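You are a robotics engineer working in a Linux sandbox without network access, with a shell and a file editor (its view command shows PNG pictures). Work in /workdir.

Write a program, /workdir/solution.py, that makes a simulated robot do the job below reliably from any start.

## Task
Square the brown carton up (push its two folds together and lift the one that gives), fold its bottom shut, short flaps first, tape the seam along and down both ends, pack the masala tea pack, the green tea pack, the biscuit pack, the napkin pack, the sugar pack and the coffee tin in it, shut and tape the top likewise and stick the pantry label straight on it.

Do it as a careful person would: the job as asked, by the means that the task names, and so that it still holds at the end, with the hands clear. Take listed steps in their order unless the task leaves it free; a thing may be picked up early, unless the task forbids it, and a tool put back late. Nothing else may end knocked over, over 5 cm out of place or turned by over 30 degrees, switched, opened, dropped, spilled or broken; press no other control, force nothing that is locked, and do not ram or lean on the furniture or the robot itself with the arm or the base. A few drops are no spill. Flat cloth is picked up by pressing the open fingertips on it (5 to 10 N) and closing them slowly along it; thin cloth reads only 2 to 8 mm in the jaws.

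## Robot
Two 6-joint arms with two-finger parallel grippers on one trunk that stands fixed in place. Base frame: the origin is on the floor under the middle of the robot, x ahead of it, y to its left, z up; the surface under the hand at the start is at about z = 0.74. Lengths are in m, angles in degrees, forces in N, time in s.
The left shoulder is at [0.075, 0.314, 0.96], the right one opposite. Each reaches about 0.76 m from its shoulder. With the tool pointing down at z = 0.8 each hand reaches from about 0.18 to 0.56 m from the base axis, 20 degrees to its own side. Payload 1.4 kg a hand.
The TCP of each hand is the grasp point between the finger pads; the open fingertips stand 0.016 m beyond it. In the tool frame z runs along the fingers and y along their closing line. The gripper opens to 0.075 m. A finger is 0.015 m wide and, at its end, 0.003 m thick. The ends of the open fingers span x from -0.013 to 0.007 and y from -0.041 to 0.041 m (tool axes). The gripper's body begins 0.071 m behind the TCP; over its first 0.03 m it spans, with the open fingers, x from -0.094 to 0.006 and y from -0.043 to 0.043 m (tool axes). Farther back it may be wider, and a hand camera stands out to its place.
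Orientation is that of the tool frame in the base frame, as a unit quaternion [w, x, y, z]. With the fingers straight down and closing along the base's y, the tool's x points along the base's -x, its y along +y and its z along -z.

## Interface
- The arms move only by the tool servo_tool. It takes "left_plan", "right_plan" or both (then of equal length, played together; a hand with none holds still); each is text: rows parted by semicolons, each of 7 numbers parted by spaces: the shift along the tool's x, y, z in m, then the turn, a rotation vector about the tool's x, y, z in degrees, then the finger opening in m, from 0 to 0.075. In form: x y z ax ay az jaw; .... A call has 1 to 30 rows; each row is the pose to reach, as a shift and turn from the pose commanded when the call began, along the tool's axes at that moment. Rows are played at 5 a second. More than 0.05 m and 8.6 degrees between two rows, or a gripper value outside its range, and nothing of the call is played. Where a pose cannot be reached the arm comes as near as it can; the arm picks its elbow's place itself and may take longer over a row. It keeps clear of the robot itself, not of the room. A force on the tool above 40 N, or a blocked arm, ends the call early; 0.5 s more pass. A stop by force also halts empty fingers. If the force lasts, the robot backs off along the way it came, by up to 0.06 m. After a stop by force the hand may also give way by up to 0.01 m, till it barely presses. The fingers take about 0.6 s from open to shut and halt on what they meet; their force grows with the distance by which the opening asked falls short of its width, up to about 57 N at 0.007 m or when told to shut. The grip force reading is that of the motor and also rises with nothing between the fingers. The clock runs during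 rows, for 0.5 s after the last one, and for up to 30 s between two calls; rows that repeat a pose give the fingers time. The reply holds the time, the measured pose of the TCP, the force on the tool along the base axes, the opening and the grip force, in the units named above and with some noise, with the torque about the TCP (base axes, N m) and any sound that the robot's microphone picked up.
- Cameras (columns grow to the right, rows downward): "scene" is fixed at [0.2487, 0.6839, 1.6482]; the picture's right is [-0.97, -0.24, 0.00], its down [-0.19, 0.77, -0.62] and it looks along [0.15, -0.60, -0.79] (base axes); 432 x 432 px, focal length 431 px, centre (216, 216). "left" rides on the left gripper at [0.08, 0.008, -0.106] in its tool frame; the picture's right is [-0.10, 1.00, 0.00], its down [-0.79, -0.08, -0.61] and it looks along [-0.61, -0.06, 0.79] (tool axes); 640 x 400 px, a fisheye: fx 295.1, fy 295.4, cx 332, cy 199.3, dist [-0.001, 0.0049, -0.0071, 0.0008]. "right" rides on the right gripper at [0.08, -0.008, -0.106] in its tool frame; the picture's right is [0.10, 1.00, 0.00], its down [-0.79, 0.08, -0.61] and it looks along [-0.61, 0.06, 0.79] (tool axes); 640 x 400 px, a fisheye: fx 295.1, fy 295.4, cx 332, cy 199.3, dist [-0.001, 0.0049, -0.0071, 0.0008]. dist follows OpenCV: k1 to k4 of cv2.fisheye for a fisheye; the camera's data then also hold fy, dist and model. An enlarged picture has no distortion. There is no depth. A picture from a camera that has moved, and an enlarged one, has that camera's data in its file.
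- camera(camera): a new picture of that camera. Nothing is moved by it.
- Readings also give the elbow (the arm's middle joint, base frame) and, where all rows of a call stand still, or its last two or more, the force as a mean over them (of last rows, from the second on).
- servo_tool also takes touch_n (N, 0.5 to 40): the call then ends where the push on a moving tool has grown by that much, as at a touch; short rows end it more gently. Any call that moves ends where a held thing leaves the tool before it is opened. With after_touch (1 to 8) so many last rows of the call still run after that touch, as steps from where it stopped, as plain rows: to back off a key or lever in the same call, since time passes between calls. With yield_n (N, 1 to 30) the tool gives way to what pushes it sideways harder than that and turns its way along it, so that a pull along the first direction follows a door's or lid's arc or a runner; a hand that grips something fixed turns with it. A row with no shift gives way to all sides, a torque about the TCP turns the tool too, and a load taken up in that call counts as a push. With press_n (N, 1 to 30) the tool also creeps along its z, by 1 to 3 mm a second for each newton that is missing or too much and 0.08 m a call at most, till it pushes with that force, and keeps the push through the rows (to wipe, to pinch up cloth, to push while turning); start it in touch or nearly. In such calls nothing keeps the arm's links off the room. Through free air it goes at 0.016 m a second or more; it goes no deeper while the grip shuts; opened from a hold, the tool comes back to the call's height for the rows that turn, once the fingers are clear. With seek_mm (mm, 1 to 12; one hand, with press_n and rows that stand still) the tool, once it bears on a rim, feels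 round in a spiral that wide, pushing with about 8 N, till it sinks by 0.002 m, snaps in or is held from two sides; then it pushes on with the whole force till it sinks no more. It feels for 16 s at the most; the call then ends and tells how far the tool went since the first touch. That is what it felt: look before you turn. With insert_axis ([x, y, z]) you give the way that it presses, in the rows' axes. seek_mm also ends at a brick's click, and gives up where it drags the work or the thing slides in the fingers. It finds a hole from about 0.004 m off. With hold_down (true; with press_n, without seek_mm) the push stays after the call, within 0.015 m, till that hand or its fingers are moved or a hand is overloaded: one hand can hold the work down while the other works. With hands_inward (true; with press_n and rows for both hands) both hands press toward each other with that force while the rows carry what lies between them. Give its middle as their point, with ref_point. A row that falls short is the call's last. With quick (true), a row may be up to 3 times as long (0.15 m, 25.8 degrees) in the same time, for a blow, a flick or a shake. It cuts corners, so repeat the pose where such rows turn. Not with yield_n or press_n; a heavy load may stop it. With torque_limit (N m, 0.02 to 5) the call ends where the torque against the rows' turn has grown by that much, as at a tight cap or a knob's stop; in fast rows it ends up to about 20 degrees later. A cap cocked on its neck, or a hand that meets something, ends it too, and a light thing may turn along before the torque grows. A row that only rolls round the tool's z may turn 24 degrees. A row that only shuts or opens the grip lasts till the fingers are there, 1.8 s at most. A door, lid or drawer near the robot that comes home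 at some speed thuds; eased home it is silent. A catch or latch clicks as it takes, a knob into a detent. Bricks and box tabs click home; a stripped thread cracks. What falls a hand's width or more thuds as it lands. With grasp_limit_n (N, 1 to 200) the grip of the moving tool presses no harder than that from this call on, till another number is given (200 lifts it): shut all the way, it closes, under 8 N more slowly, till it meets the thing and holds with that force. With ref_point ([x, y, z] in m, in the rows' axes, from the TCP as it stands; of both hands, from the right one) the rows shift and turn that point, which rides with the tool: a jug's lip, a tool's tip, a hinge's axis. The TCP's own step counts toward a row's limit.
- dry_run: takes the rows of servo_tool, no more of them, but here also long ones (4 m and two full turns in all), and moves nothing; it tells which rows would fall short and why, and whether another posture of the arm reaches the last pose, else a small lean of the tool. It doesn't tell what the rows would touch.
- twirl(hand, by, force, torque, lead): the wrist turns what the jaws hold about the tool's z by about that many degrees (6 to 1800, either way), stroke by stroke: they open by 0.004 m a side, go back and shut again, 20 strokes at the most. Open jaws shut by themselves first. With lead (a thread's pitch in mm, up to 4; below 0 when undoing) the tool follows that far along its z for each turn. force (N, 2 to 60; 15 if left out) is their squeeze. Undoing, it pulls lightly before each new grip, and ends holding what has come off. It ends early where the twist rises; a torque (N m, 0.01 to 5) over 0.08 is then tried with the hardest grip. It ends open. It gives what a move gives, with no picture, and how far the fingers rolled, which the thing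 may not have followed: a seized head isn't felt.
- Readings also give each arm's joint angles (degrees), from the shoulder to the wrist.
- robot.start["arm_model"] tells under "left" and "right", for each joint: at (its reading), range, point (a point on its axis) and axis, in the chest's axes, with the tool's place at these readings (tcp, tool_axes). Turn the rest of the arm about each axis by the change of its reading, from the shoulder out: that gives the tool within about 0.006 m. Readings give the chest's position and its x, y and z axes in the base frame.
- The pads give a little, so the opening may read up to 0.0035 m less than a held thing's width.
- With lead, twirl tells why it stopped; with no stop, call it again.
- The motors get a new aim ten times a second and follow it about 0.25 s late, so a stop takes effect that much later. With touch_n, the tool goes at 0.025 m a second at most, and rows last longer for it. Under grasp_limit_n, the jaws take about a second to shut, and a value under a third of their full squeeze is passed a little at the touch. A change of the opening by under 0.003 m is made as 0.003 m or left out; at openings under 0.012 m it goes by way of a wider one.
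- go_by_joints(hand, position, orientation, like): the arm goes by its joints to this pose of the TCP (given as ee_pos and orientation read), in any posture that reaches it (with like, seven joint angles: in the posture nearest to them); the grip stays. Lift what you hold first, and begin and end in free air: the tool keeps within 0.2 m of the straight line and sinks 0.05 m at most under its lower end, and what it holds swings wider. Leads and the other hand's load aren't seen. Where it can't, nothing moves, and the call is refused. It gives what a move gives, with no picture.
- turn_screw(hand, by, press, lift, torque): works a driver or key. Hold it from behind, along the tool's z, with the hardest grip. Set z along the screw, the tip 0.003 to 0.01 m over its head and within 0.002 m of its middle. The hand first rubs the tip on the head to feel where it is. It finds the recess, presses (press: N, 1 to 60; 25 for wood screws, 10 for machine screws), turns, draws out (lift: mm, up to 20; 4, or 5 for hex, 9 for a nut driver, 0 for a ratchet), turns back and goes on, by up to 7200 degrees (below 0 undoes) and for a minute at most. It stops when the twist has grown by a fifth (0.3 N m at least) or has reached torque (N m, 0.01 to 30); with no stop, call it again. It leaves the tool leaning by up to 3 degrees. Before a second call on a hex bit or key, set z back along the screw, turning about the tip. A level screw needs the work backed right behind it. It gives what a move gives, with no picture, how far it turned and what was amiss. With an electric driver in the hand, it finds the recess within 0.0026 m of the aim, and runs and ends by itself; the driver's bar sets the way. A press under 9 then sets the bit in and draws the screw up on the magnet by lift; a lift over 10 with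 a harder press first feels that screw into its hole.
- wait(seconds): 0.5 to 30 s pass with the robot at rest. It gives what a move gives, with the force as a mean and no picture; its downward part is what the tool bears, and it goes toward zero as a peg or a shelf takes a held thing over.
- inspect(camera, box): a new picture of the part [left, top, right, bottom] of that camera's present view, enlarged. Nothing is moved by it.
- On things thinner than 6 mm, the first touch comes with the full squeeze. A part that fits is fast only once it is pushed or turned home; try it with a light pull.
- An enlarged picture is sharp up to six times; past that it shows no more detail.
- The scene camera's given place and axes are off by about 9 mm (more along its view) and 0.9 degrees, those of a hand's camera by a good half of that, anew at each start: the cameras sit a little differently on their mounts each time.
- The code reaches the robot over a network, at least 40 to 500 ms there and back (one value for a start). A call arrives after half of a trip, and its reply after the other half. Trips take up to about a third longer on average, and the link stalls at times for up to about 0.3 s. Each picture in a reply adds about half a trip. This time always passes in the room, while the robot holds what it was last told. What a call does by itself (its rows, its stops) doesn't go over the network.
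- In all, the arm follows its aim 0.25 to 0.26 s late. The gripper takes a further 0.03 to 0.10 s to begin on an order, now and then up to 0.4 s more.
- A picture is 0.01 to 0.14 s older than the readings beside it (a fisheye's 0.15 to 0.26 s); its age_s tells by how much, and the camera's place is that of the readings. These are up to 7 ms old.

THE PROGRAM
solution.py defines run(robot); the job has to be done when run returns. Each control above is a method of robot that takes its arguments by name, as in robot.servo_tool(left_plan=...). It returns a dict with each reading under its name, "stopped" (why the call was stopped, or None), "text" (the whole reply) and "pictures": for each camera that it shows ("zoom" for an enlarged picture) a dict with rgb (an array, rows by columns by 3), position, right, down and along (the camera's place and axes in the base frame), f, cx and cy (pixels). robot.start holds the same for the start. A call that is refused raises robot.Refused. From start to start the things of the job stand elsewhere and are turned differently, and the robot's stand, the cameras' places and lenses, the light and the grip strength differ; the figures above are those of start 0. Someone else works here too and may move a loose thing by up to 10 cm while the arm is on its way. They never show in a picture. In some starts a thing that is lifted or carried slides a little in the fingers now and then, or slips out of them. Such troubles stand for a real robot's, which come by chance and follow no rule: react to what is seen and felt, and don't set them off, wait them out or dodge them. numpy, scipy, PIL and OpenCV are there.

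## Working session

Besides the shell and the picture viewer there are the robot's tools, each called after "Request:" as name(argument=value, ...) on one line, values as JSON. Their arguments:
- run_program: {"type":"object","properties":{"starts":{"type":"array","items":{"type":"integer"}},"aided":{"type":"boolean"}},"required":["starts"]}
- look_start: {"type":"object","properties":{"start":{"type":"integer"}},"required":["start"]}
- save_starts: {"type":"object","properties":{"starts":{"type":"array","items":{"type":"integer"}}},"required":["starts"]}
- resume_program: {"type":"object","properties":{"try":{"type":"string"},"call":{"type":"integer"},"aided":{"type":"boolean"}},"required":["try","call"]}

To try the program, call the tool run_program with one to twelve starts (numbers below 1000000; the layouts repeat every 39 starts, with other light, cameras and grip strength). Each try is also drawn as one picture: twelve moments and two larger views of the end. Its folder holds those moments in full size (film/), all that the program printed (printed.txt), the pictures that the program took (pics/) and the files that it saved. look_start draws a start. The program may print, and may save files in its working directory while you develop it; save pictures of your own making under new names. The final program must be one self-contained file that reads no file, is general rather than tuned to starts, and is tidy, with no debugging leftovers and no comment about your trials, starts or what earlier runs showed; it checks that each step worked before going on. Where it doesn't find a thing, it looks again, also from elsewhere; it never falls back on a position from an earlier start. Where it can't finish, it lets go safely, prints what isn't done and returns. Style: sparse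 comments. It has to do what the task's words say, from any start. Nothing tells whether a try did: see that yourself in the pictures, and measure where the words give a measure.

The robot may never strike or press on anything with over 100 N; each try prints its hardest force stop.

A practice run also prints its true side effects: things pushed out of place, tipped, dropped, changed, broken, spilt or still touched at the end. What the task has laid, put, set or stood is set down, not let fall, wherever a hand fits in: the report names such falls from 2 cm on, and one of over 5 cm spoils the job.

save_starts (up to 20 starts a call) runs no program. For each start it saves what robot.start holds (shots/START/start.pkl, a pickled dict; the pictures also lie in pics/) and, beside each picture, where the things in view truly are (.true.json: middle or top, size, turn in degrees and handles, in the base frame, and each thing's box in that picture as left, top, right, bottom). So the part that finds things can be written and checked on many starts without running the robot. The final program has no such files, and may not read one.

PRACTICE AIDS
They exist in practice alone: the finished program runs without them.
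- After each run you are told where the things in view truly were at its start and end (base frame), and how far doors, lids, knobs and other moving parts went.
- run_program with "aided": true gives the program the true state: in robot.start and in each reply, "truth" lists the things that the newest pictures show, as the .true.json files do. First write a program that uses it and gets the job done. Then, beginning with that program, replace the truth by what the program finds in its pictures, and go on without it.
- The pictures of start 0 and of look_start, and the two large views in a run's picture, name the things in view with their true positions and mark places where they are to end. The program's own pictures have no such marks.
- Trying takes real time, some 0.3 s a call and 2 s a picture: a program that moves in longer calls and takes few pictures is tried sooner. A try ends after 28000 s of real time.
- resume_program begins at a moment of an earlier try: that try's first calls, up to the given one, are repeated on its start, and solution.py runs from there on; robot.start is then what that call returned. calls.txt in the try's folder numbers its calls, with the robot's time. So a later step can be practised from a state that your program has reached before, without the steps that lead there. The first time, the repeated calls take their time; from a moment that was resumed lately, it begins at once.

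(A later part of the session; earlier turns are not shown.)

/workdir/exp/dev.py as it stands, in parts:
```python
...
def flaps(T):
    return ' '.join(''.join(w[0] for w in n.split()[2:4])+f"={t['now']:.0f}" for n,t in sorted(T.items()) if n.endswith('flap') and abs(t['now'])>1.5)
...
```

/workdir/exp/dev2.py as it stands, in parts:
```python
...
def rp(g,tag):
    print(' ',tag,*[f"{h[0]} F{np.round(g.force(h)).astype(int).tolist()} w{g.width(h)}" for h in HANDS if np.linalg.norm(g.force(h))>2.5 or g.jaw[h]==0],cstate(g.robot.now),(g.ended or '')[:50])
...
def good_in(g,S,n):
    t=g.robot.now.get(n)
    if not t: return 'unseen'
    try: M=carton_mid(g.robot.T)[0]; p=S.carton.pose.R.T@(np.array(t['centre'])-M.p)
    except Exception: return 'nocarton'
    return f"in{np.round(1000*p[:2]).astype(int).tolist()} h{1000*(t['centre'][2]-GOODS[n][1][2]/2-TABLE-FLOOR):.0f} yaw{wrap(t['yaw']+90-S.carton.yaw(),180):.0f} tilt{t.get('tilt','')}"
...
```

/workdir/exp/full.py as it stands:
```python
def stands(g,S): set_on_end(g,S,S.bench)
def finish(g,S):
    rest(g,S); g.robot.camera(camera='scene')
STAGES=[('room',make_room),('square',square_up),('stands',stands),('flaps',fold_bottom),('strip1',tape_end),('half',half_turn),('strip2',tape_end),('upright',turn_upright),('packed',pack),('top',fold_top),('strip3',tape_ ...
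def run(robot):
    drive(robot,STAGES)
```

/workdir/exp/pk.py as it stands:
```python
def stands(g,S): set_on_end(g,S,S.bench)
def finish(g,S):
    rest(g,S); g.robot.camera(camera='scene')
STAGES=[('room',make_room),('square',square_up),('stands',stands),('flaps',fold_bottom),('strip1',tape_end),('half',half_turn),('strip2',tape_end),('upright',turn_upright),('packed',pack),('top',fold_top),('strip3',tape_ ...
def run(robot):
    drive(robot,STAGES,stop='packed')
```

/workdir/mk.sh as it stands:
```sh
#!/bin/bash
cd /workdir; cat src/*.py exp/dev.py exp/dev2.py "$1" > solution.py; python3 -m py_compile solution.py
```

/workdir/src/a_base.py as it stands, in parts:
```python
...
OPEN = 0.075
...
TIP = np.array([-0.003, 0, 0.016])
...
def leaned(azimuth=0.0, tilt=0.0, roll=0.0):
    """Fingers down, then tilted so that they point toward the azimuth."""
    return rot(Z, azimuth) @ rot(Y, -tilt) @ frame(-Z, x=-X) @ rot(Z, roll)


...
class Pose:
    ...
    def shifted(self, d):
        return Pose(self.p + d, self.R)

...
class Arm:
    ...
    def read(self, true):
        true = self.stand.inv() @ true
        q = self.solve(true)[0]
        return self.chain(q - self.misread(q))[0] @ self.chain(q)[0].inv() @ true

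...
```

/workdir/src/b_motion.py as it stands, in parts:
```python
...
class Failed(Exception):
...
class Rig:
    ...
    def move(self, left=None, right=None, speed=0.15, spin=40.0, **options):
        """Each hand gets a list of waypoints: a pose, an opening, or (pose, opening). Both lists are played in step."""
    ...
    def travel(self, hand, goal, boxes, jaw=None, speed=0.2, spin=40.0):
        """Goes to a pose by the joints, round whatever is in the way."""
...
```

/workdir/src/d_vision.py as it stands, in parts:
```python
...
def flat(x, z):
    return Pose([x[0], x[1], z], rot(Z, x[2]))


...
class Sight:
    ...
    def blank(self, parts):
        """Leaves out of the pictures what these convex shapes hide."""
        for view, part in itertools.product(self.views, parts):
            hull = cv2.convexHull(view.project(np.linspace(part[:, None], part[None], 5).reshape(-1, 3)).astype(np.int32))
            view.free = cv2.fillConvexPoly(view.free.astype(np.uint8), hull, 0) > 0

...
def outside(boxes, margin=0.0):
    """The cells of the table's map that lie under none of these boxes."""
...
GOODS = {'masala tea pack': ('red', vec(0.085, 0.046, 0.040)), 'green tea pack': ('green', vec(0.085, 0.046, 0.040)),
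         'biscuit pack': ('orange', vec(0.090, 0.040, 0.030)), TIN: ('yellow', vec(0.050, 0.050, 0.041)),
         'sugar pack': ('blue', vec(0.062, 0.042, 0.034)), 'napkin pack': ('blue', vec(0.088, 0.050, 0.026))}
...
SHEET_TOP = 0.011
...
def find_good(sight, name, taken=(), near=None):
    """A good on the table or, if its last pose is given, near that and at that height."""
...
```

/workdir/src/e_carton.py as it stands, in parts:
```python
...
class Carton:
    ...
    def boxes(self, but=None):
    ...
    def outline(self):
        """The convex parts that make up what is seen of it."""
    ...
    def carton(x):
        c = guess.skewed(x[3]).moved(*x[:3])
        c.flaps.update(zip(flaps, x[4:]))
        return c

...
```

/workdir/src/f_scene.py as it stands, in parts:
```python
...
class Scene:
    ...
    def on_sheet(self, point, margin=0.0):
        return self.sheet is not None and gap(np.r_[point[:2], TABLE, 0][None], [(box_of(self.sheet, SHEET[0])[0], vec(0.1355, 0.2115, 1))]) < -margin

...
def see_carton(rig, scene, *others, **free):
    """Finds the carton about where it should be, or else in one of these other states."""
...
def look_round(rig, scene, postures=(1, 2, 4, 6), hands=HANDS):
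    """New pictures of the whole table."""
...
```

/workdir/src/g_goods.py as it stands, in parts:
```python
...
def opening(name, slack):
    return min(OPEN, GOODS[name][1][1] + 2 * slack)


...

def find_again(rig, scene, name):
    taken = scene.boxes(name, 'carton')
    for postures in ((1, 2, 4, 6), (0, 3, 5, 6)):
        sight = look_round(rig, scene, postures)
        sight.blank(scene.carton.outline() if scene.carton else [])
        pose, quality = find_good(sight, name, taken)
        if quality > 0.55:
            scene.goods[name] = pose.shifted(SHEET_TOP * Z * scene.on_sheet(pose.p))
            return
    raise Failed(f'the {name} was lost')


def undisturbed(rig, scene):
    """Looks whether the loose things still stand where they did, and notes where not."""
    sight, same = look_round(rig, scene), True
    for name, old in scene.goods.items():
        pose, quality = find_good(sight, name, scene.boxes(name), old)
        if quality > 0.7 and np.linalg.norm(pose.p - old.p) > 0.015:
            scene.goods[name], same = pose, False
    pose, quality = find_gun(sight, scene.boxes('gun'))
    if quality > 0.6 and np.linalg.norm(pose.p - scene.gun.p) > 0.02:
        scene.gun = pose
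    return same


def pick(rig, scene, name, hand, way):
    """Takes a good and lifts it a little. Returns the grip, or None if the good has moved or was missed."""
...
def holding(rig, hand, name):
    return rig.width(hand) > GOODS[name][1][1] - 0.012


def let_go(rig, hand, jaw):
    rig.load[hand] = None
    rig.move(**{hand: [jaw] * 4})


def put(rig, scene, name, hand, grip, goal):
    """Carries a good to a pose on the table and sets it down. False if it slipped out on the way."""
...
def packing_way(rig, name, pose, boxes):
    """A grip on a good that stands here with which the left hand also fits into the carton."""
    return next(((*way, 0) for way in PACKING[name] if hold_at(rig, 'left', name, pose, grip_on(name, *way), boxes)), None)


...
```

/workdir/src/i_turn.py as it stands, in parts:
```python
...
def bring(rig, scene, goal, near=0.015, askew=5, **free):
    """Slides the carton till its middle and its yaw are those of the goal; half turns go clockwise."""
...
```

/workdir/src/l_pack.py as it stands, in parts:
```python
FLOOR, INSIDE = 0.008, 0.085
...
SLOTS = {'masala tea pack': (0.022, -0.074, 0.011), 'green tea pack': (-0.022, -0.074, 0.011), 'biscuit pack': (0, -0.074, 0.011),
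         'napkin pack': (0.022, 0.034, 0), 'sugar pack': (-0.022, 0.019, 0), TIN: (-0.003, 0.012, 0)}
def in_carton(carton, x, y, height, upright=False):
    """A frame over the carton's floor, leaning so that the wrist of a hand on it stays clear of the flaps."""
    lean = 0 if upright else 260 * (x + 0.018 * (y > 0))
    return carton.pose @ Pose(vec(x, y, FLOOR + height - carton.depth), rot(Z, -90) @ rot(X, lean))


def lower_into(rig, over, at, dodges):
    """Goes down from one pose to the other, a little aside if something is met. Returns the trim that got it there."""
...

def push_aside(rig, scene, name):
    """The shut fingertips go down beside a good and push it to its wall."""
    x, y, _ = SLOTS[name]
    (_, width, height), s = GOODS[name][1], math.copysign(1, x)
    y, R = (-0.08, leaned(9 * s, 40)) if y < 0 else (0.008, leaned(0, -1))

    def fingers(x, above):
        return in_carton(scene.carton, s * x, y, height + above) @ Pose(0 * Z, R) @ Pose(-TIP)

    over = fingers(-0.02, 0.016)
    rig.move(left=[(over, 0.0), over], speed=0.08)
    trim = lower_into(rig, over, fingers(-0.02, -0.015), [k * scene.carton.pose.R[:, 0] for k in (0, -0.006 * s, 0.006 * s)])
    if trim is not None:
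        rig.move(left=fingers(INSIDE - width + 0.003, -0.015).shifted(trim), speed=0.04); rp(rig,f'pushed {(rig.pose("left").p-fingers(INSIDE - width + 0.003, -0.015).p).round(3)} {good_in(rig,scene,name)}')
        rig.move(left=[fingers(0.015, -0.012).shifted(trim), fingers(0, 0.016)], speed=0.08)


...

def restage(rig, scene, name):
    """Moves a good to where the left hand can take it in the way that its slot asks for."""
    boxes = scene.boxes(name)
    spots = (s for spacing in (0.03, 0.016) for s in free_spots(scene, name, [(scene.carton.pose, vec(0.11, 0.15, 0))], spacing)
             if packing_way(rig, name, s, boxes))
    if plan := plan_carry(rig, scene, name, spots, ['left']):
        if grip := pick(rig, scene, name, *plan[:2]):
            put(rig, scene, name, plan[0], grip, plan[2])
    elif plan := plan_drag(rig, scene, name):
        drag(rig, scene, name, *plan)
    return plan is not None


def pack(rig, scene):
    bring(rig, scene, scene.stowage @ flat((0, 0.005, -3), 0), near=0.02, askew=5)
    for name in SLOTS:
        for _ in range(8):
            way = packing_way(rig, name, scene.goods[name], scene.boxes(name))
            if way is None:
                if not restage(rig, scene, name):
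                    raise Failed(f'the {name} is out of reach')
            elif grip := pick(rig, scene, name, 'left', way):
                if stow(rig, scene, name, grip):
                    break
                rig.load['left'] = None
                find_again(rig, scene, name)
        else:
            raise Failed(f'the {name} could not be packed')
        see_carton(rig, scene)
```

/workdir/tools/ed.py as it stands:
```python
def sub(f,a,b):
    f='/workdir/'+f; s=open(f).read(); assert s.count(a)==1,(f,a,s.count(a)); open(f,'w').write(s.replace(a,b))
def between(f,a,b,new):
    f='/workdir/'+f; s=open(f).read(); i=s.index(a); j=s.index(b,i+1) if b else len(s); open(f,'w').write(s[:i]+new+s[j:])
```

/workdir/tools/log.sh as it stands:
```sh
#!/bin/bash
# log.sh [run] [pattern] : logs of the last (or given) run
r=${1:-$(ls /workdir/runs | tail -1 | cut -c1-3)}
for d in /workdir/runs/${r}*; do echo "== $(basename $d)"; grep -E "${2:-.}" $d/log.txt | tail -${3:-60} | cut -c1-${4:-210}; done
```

```bash
cd /workdir; python3 - <<'E'
exec(open('tools/ed.py').read())
between('src/l_pack.py',"def push_aside",'def restage','''def entry_of(carton, pose):
    """The same pose, raised to where the fingers are between the standing flaps."""
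    return Pose([*pose.p[:2], carton.pose.p[2] + 0.05], pose.R)


def push_aside(rig, scene, name):
    """The shut fingertips go down beside a good and push it to its wall. True if they got there."""
    x, y, _ = SLOTS[name]
    (_, width, height), s, across = GOODS[name][1], math.copysign(1, x), scene.carton.pose.R[:, 0]
    y, R = (-0.08, leaned(9 * s, 40)) if y < 0 else (0.008, leaned(0, -1))

    def fingers(x, above):
        return in_carton(scene.carton, s * x, y, height + above) @ Pose(0 * Z, R) @ Pose(-TIP)

    over, end, done = fingers(-0.02, 0.016), fingers(INSIDE - width + 0.003, -0.015), False
    if rig.cmd['left'].p[2] > scene.carton.pose.p[2] + 0.03:
        rig.travel('left', entry_of(scene.carton, fingers(0, 0)), scene.boxes(), jaw=0.0)
    rig.move(left=[(over, 0.0), over], speed=0.08)
    trim = lower_into(rig, over, fingers(-0.02, -0.015), [k * across for k in (0, -0.006 * s, 0.006 * s)])
    if trim is not None:
        rig.move(left=end.shifted(trim), speed=0.04); rp(rig,f'pushed {(rig.pose("left").p-end.p).round(3)} {good_in(rig,scene,name)}')
        done = s * (end.p - rig.pose('left').p) @ across < 0.014
        rig.move(left=fingers(0.015, -0.012).shifted(trim), speed=0.08)
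    rig.move(left=[fingers(0, 0.016), entry_of(scene.carton, fingers(0, 0))], speed=0.08)
    return done


def stow(rig, scene, name, grip):
    """Takes a good down the middle of the carton and sets it in its slot. False if it is still outside."""
    x, y, slide = SLOTS[name]
    (across, along, _), (_, width, height) = scene.carton.pose.R.T, GOODS[name][1]
    slot = in_carton(scene.carton, x, y, height / 2 + 0.002)
    at = slot.shifted(abs(slot.R[2, 1]) * width / 2 * Z) @ grip
    over, entry = at.shifted(0.046 * Z), entry_of(scene.carton, in_carton(scene.carton, 0, y + 0.004 * (y < 0), 0) @ grip)
    rig.travel('left', entry, scene.boxes(name), speed=0.12, spin=30)
    if not holding(rig, 'left', name):
        let_go(rig, 'left', OPEN)
        return not look_for(rig, scene, name)
    rig.move(left=[over.shifted(0.012 * Z - 0.2 * x * across), over], speed=0.08)
    trim = lower_into(rig, over, at, [0 * Z, 0.008 * along, 0.008 * across, -0.008 * across, -0.008 * along, 0.016 * along])
    if trim is None and holding(rig, 'left', name):
        rig.move(left=entry, speed=0.08)
        put(rig, scene, name, 'left', grip, scene.goods[name])
        return False
    if trim is not None:
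        rig.move(left=[at.shifted(trim - slide * along + up * Z) for up in (0.002, -0.002)], speed=0.04); rp(rig,f'set {(rig.pose("left").p-at.p).round(3)} {good_in(rig,scene,name)}')
    let_go(rig, 'left', opening(name, 0.004))
    rig.move(left=[over.shifted(-slide / 2 * along)] + [entry] * (abs(x) < 0.01), speed=0.08)
    return True


''')
between('src/l_pack.py',"def pack(",None,'''def pack_good(rig, scene, name):
    for _ in range(8):
        bring(rig, scene, scene.stowage @ flat((0, 0.005, -3), 0), near=0.02, askew=5)
        way = packing_way(rig, name, scene.goods[name], scene.boxes(name))
        if way is None:
            if not restage(rig, scene, name):
                raise Failed(f'the {name} is out of reach')
        elif grip := pick(rig, scene, name, 'left', way):
            if stow(rig, scene, name, grip):
                return
            see_carton(rig, scene)
    raise Failed(f'the {name} could not be packed')


def pack(rig, scene):
    for name, (x, _, _) in SLOTS.items():
        pack_good(rig, scene, name)
        del scene.goods[name]
        for _ in range(3):
            placed = abs(x) < 0.01 or push_aside(rig, scene, name)
            see_carton(rig, scene)
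            if placed:
                break
''')
between('src/g_goods.py',"def find_again(",'def undisturbed','''def look_for(rig, scene, name):
    """Searches the table for a good and notes where it is. False if it isn't there."""
    for postures in ((1, 2, 4, 6), (0, 3, 5, 6)):
        sight = look_round(rig, scene, postures)
        sight.blank(scene.carton.outline() if scene.carton else [])
        pose, quality = find_good(sight, name, scene.boxes(name, 'carton'))
        if quality > 0.55:
            scene.goods[name] = pose.shifted(SHEET_TOP * Z * scene.on_sheet(pose.p))
            return True
    return False


def find_again(rig, scene, name):
    if not look_for(rig, scene, name):
        raise Failed(f'the {name} was lost')


''')
E
sed -i "s/stop='packed'/stop='top'/" exp/pk.py; ./mk.sh exp/pk.py
```

```text
(no output)
```

Request:
resume_program(try="095_start18", call=490, aided=true)

```text
start 18: the program ran to its end; ended at 1962 s after 368 calls; force stops 0; side effects: none; picture: runs/102_start18/film.png
truly, at the start (base frame, m): brown carton middle [0.341, -0.059, 0.742], turned -81.0 degrees; masala tea pack middle [0.209, 0.14, 0.76], turned 151.0 degrees; brown carton inside top [0.297, -0.065, 0.828], turned -81.0 degrees; green tea pack middle [0.517, 0.365, 0.76], turned 35.0 degrees; biscuit pack middle [0.452, 0.156, 0.755], turned -87.0 degrees; napkin pack middle [0.355, 0.223, 0.753], turned -99.0 degrees; sugar pack middle [0.528, 0.186, 0.757], turned 99.0 degrees; coffee tin middle [0.407, 0.392, 0.76], turned -115.0 degrees; pantry label middle [0.567, -0.218, 0.815], turned -118.0 degrees; brown carton left wall middle [0.335, -0.019, 0.749], turned to 2.0 degrees (shut 90.0, open 0.0); brown carton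 front bottom flap middle [0.249, -0.073, 0.742], turned to 0.0 degrees (shut 90.0, open 0.0); brown carton left bottom flap middle [0.246, -0.033, 0.749], turned to 0.0 degrees (shut 90.0, open 0.0); brown carton back wall middle [0.367, -0.226, 0.752], turned to 178.0 degrees (shut 90.0, open 0.0); brown carton front top flap middle [0.434, -0.044, 0.742], turned to 0.0 degrees (shut 90.0, open 0.0); brown carton back bottom flap middle [0.274, -0.241, 0.752], turned to 0.0 degrees (shut 90.0, open 0.0); brown carton left top flap middle [0.424, -0.005, 0.749], turned to 0.0 degrees (shut 90.0, open 0.0)
truly, at the end (base frame, m): brown carton middle [0.27, -0.026, 0.792], turned 91.0 degrees; napkin pack middle [0.416, 0.009, 0.759], turned 91.0 degrees; pantry label middle [0.567, -0.218, 0.815], turned -118.0 degrees; brown carton front top flap middle [0.305, -0.026, 0.869], turned to 52.9 degrees (shut 90.0, open 0.0); brown carton left top flap middle [0.358, -0.108, 0.841], turned to 87.6 degrees (shut 90.0, open 0.0); brown carton back top flap middle [0.409, -0.024, 0.869], turned to 53.3 degrees (shut 90.0, open 0.0); brown carton left wall middle [0.359, -0.152, 0.792], turned to 89.8 degrees (shut 90.0, open 0.0); brown carton right top flap middle [0.356, 0.059, 0.841], turned to 87.7 degrees (shut 90.0, open 0.0); brown carton back wall middle [0.444, -0.023, 0.792], turned to 90.2 degrees (shut 90.0, open 0.0); brown carton right wall middle [0.356, 0.102, 0.792], turned to 89.8 degrees (shut 90.0, open 0.0); label feeder middle [0.59, -0.23, 0.777], turned -118.0 degrees; red tape gun middle [0.37, -0.45, 0.769], turned 42.0 degrees
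truly, parts that move: brown carton left wall turns from 90 (shut) to 0 (open) degrees: 2 at the start, 2 to 90.4 on the way, 89.8 at the end; brown carton front bottom flap turns from 90 (shut) to 0 (open) degrees: 0 at the start, 0 to 90.2 on the way, 90 at the end; brown carton left bottom flap turns from 90 (shut) to 0 (open) degrees: 0 at the start, 0 to 90 on the way, 89.7 at the end; brown carton back wall turns from 90 (shut) to 0 (open) degrees: 178 at the start, 89.6 to 178 on the way, 90.2 at the end; brown carton front top flap turns from 90 (shut) to 0 (open) degrees: 0 at the start, 0 to 90.3 on the way, 52.9 at the end; brown carton back bottom flap turns from 90 (shut) to 0 (open) degrees: 0 at the start, 0 to 90.1 on the way, 90 at the end; brown carton left top flap turns from 90 (shut) to 0 (open) degrees: 0 at the start, 0 to 121.9 on the way, 87.6 at the end; brown carton right top flap turns from 90 (shut) to 0 (open) degrees: 0 at the start, 0 to 140.7 on the way, 87.7 at the end
ok top
```

```bash
cd /workdir; tools/log.sh 102 "pick|set|pushed|BLOCK|stow|Fail|STOP|held|rest|pinned|see_carton" 70 240 | sed 's/ rv .* th / /; s/ tilt0//g' | tail -42
```

```text
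t1322 c618 pick nap left (-1, 0.026, 0) True w 0.0437 inhand [16, 5, 13] believed [22, 0, 13] 
  set [ 0.001  0.001 -0.002] in[26, 36] h4 yaw1 tilt10 l F[0, 1, 1] w0.0437 M [0.341, -0.005, 0.794] 90 bb=90 fb=90 lb=90 rb=90 
t1343 c628 stow nap True mas in[63, -82] h-1 yaw1 | gre in[-57, -81] h-1 yaw6 | bis in[1, -80] h-1 yaw-0 | nap in[28, 35] h-1 yaw-0 tilt4 
  pushed [-0.006 -0.001 -0.003] in[60, 33] h-1 yaw-0 tilt4 l F[2, -3, -1] w0.0 M [0.342, -0.005, 0.794] 90 bb=90 fb=90 lb=90 rb=90 
t1363 c640 see_carton q0.90 at [0.337, -0.005, 0.792] yaw -2.1 err [-5, 0, 1] -0.5 skew 0.0/-0.4 [0, 0, 0, 0] rb=90 
t1380 c648 pick sug left (-1, 0.011, 0) True w 0.0413 inhand [1, -7, 9] believed [8, 0, 8] 
  set [-0.001  0.001 -0.003] in[-21, 23] h0 yaw1 l F[0, 1, -1] w0.0413 M [0.342, -0.005, 0.792] 90 rb=90 
t1400 c658 stow sug True mas in[63, -82] h-1 yaw0 | gre in[-57, -80] h-1 yaw5 | bis in[1, -80] h-1 yaw0 | nap in[60, 33] h-1 yaw0 tilt4 | sug in[-21, 22] h-2 yaw1 tilt4 
  pushed [0.005 0.001 0.001] in[-61, 21] h-2 yaw1 tilt4 l F[-2, 2, 0] w0.0 M [0.342, -0.005, 0.792] 90 rb=90 
t1418 c669 see_carton q0.90 at [0.337, -0.004, 0.792] yaw -2.8 err [-5, 1, 1] -1.2 skew 0.0/-0.4 [0, 0, 0, 0] bb=90 rb=90 
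t1433 c677 pick cof left (-2, 0, 0) True w 0.0479 inhand [-10, 4, 12] believed [-4, 0, 12] 
  set [ 0.001 -0.001 -0.002] in[0, 17] h2 yaw44 tilt4 l F[0, 0, 0] w0.0479 M [0.342, -0.005, 0.792] 90 rb=90 
t1452 c687 stow cof True mas in[64, -81] h-1 yaw1 | gre in[-56, -81] h-1 yaw6 | bis in[2, -80] h-1 yaw1 | nap in[59, 34] h-1 yaw1 tilt4 | sug in[-61, 20] h-2 yaw2 tilt4 | cof in[1, 16] h-2 yaw45 tilt4 
t1462 c691 see_carton q0.85 at [0.339, -0.006, 0.792] yaw -2.4 err [-4, -1, 1] -0.8 skew 0.0/-0.4 [0, 0, 0, 0] rb=90 
t1496 c705 see_carton q0.86 at [0.34, -0.008, 0.792] yaw -2.1 err [-3, -4, 1] -0.6 skew 0.0/-0.4 [0, 0, 25, 4] rb=90 rt=20 
t1516 c717 see_carton q0.87 at [0.336, -0.005, 0.792] yaw -3.2 err [-4, -2, 1] -1.2 skew 0.0/-0.4 [0, 0, 25, 19] lt=18 rb=90 rt=20 
  held {'left': ('left', 145), 'right': ('right', 122)} lag [2, -6] l F[0, -4, 5] w0.0 r F[0, 2, 2] w0.0 M [0.34, -0.002, 0.792] 90 bb=90 fb=90 lt=122 rb=90 rt=141 
  rest l F[-2, 0, -2] w0.0 r F[1, 2, -1] w0.0 M [0.34, -0.002, 0.792] 90 lt=74 rb=90 rt=86 
t1569 c730 see_carton q0.88 at [0.337, -0.004, 0.792] yaw -2.8 err [-3, -2, 1] -0.8 skew 0.0/-0.4 [0, 0, 87, 73] lt=74 rb=90 rt=86 
  pinned l F[-1, -1, 0] w0.0 r F[0, 0, 3] w0.0 M [0.34, -0.002, 0.792] 90 lt=99 rb=90 rt=86 
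  held {'left': ('far', 94)} lag [21] l F[-2, 4, 17] w0.0 r F[0, 0, 2] w0.0 M [0.321, 0.003, 0.792] 90 bt=37 lt=100 rb=90 rt=86 
  rest l F[-1, 1, -3] w0.0 r F[0, 0, 2] w0.0 M [0.317, 0.003, 0.792] 90 bt=22 lt=101 rb=90 rt=86 
  unpinned l F[-1, 0, -1] w0.0 r F[-1, 0, -4] w0.0 M [0.317, 0.003, 0.792] 90 bt=21 lt=84 rb=90 rt=86 
t1637 c753 see_carton q0.89 at [0.311, 0.002, 0.792] yaw 7.9 err [-6, 0, 1] -0.4 skew 0.0/-0.4 [2, 24, 87, 85] bt=21 fb=90 lb=90 lt=84 rt=86 
t1668 c762 see_carton q0.92 at [0.345, -0.026, 0.792] yaw -2.6 err [-6, -3, 0] -0.3 skew 0.0/-0.4 [2, 24, 87, 85] bt=21 lb=90 lt=84 rb=90 rt=86 
  pinned l F[0, 0, 0] w0.0 r F[2, 1, 2] w0.0 M [0.351, -0.023, 0.792] 90 bb=90 bt=21 lb=90 lt=100 rt=86 
  held {'left': ('far', 94)} lag [-7] l F[1, 3, 5] w0.0 r F[0, 0, 2] w0.0 M [0.306, -0.022, 0.792] 90 bb=90 bt=30 lb=90 lt=101 rt=86 
  rest l F[-2, 0, -2] w0.0 r F[-1, 0, 3] w0.0 M [0.303, -0.023, 0.792] 90 bb=90 bt=22 lb=90 lt=101 rt=86 
  unpinned l F[-1, 0, 1] w0.0 r F[0, 1, 0] w0.0 M [0.303, -0.023, 0.792] 90 bb=90 bt=22 lb=90 lt=84 rt=86 
t1734 c782 see_carton q0.88 at [0.292, -0.025, 0.792] yaw 19.5 err [-11, -2, 1] -0.4 skew 0.0/-0.4 [4, 21, 87, 85] bt=22 fb=90 lb=90 lt=84 rt=86 
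t1767 c792 see_carton q0.91 at [0.346, -0.026, 0.792] yaw -4.1 err [-8, -2, 0] -1.4 skew 0.0/-0.4 [4, 21, 87, 85] bt=21 lb=90 lt=84 rb=90 rt=85 
  pinned l F[1, 0, 1] w0.0 r F[3, 1, 3] w0.0 M [0.354, -0.024, 0.792] 90 bb=90 bt=21 lb=90 lt=100 rt=85 
  held {'left': ('far', 94)} lag [-16] l F[1, 1, 3] w0.0 r F[-1, 0, 2] w0.0 M [0.295, -0.02, 0.792] 90 bb=90 bt=28 lb=90 lt=102 rt=86 
  rest l F[-4, 0, -2] w0.0 r F[-1, 0, 2] w0.0 M [0.295, -0.02, 0.792] 90 bb=90 bt=22 lb=90 lt=102 rt=86 
  unpinned l F[-1, 0, 0] w0.0 r F[1, 2, -1] w0.0 M [0.295, -0.02, 0.792] 90 bb=90 bt=22 lb=90 lt=84 rt=86 
t1832 c812 see_carton q0.93 at [0.289, -0.022, 0.792] yaw 16.9 err [-6, -2, 1] -0.5 skew 0.0/-0.4 [1, 23, 87, 85] bb=90 bt=22 lt=84 rb=90 rt=86 
t1858 c821 see_carton q0.92 at [0.344, -0.026, 0.792] yaw -4.7 err [-6, -2, 0] -0.9 skew 0.0/-0.4 [1, 23, 87, 85] bt=22 lb=90 lt=84 rb=90 rt=86 
t1885 c835 see_carton q0.92 at [0.351, -0.023, 0.792] yaw -6.6 err [-3, -2, 1] -1.0 skew 0.0/0.0 [20, 24, 87, 85] bt=22 ft=19 lt=84 rb=90 rt=86 
  held {'left': ('near', 94), 'right': ('far', 94)} lag [2, 3] l F[-2, 2, 11] w0.0 r F[0, -2, 8] w0.0 M [0.359, -0.023, 0.792] 90 bt=90 ft=90 lt=90 rb=90 rt=90 
  rest l F[0, 1, -2] w0.0 r F[-1, -1, -2] w0.0 M [0.359, -0.023, 0.792] 90 bt=53 ft=53 lt=88 rb=90 rt=88 
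t1940 c848 see_carton q0.94 at [0.353, -0.026, 0.792] yaw -10.8 err [-6, -3, 1] -0.8 skew 0.0/0.2 [59, 53, 87, 85] bt=53 ft=53 lt=88 rt=88 
t1960 c857 see_carton q0.91 at [0.352, -0.028, 0.792] yaw 1.7 err [-5, -3, 1] 0.8 skew 0.0/0.2 [59, 53, 87, 85] bt=53 ft=53 lt=88 rt=88 
```

```bash
cd /workdir && wc -l src/*.py exp/dev.py exp/dev2.py exp/full.py exp/pk.py && ls runs | tail -5
```

```text
   243 src/a_base.py
    42 src/a_view.py
   229 src/b_motion.py
   148 src/c_calibrate.py
   240 src/d_vision.py
    88 src/e_carton.py
   176 src/f_scene.py
   275 src/g_goods.py
   134 src/h_square.py
   168 src/i_turn.py
   190 src/j_flaps.py
   246 src/k_tape.py
   117 src/l_pack.py
   118 src/m_label.py
    55 exp/dev.py
   150 exp/dev2.py
     6 exp/full.py
     6 exp/pk.py
  2631 total
098_start18
099_start0
100_start0
101_start18
102_start18
```

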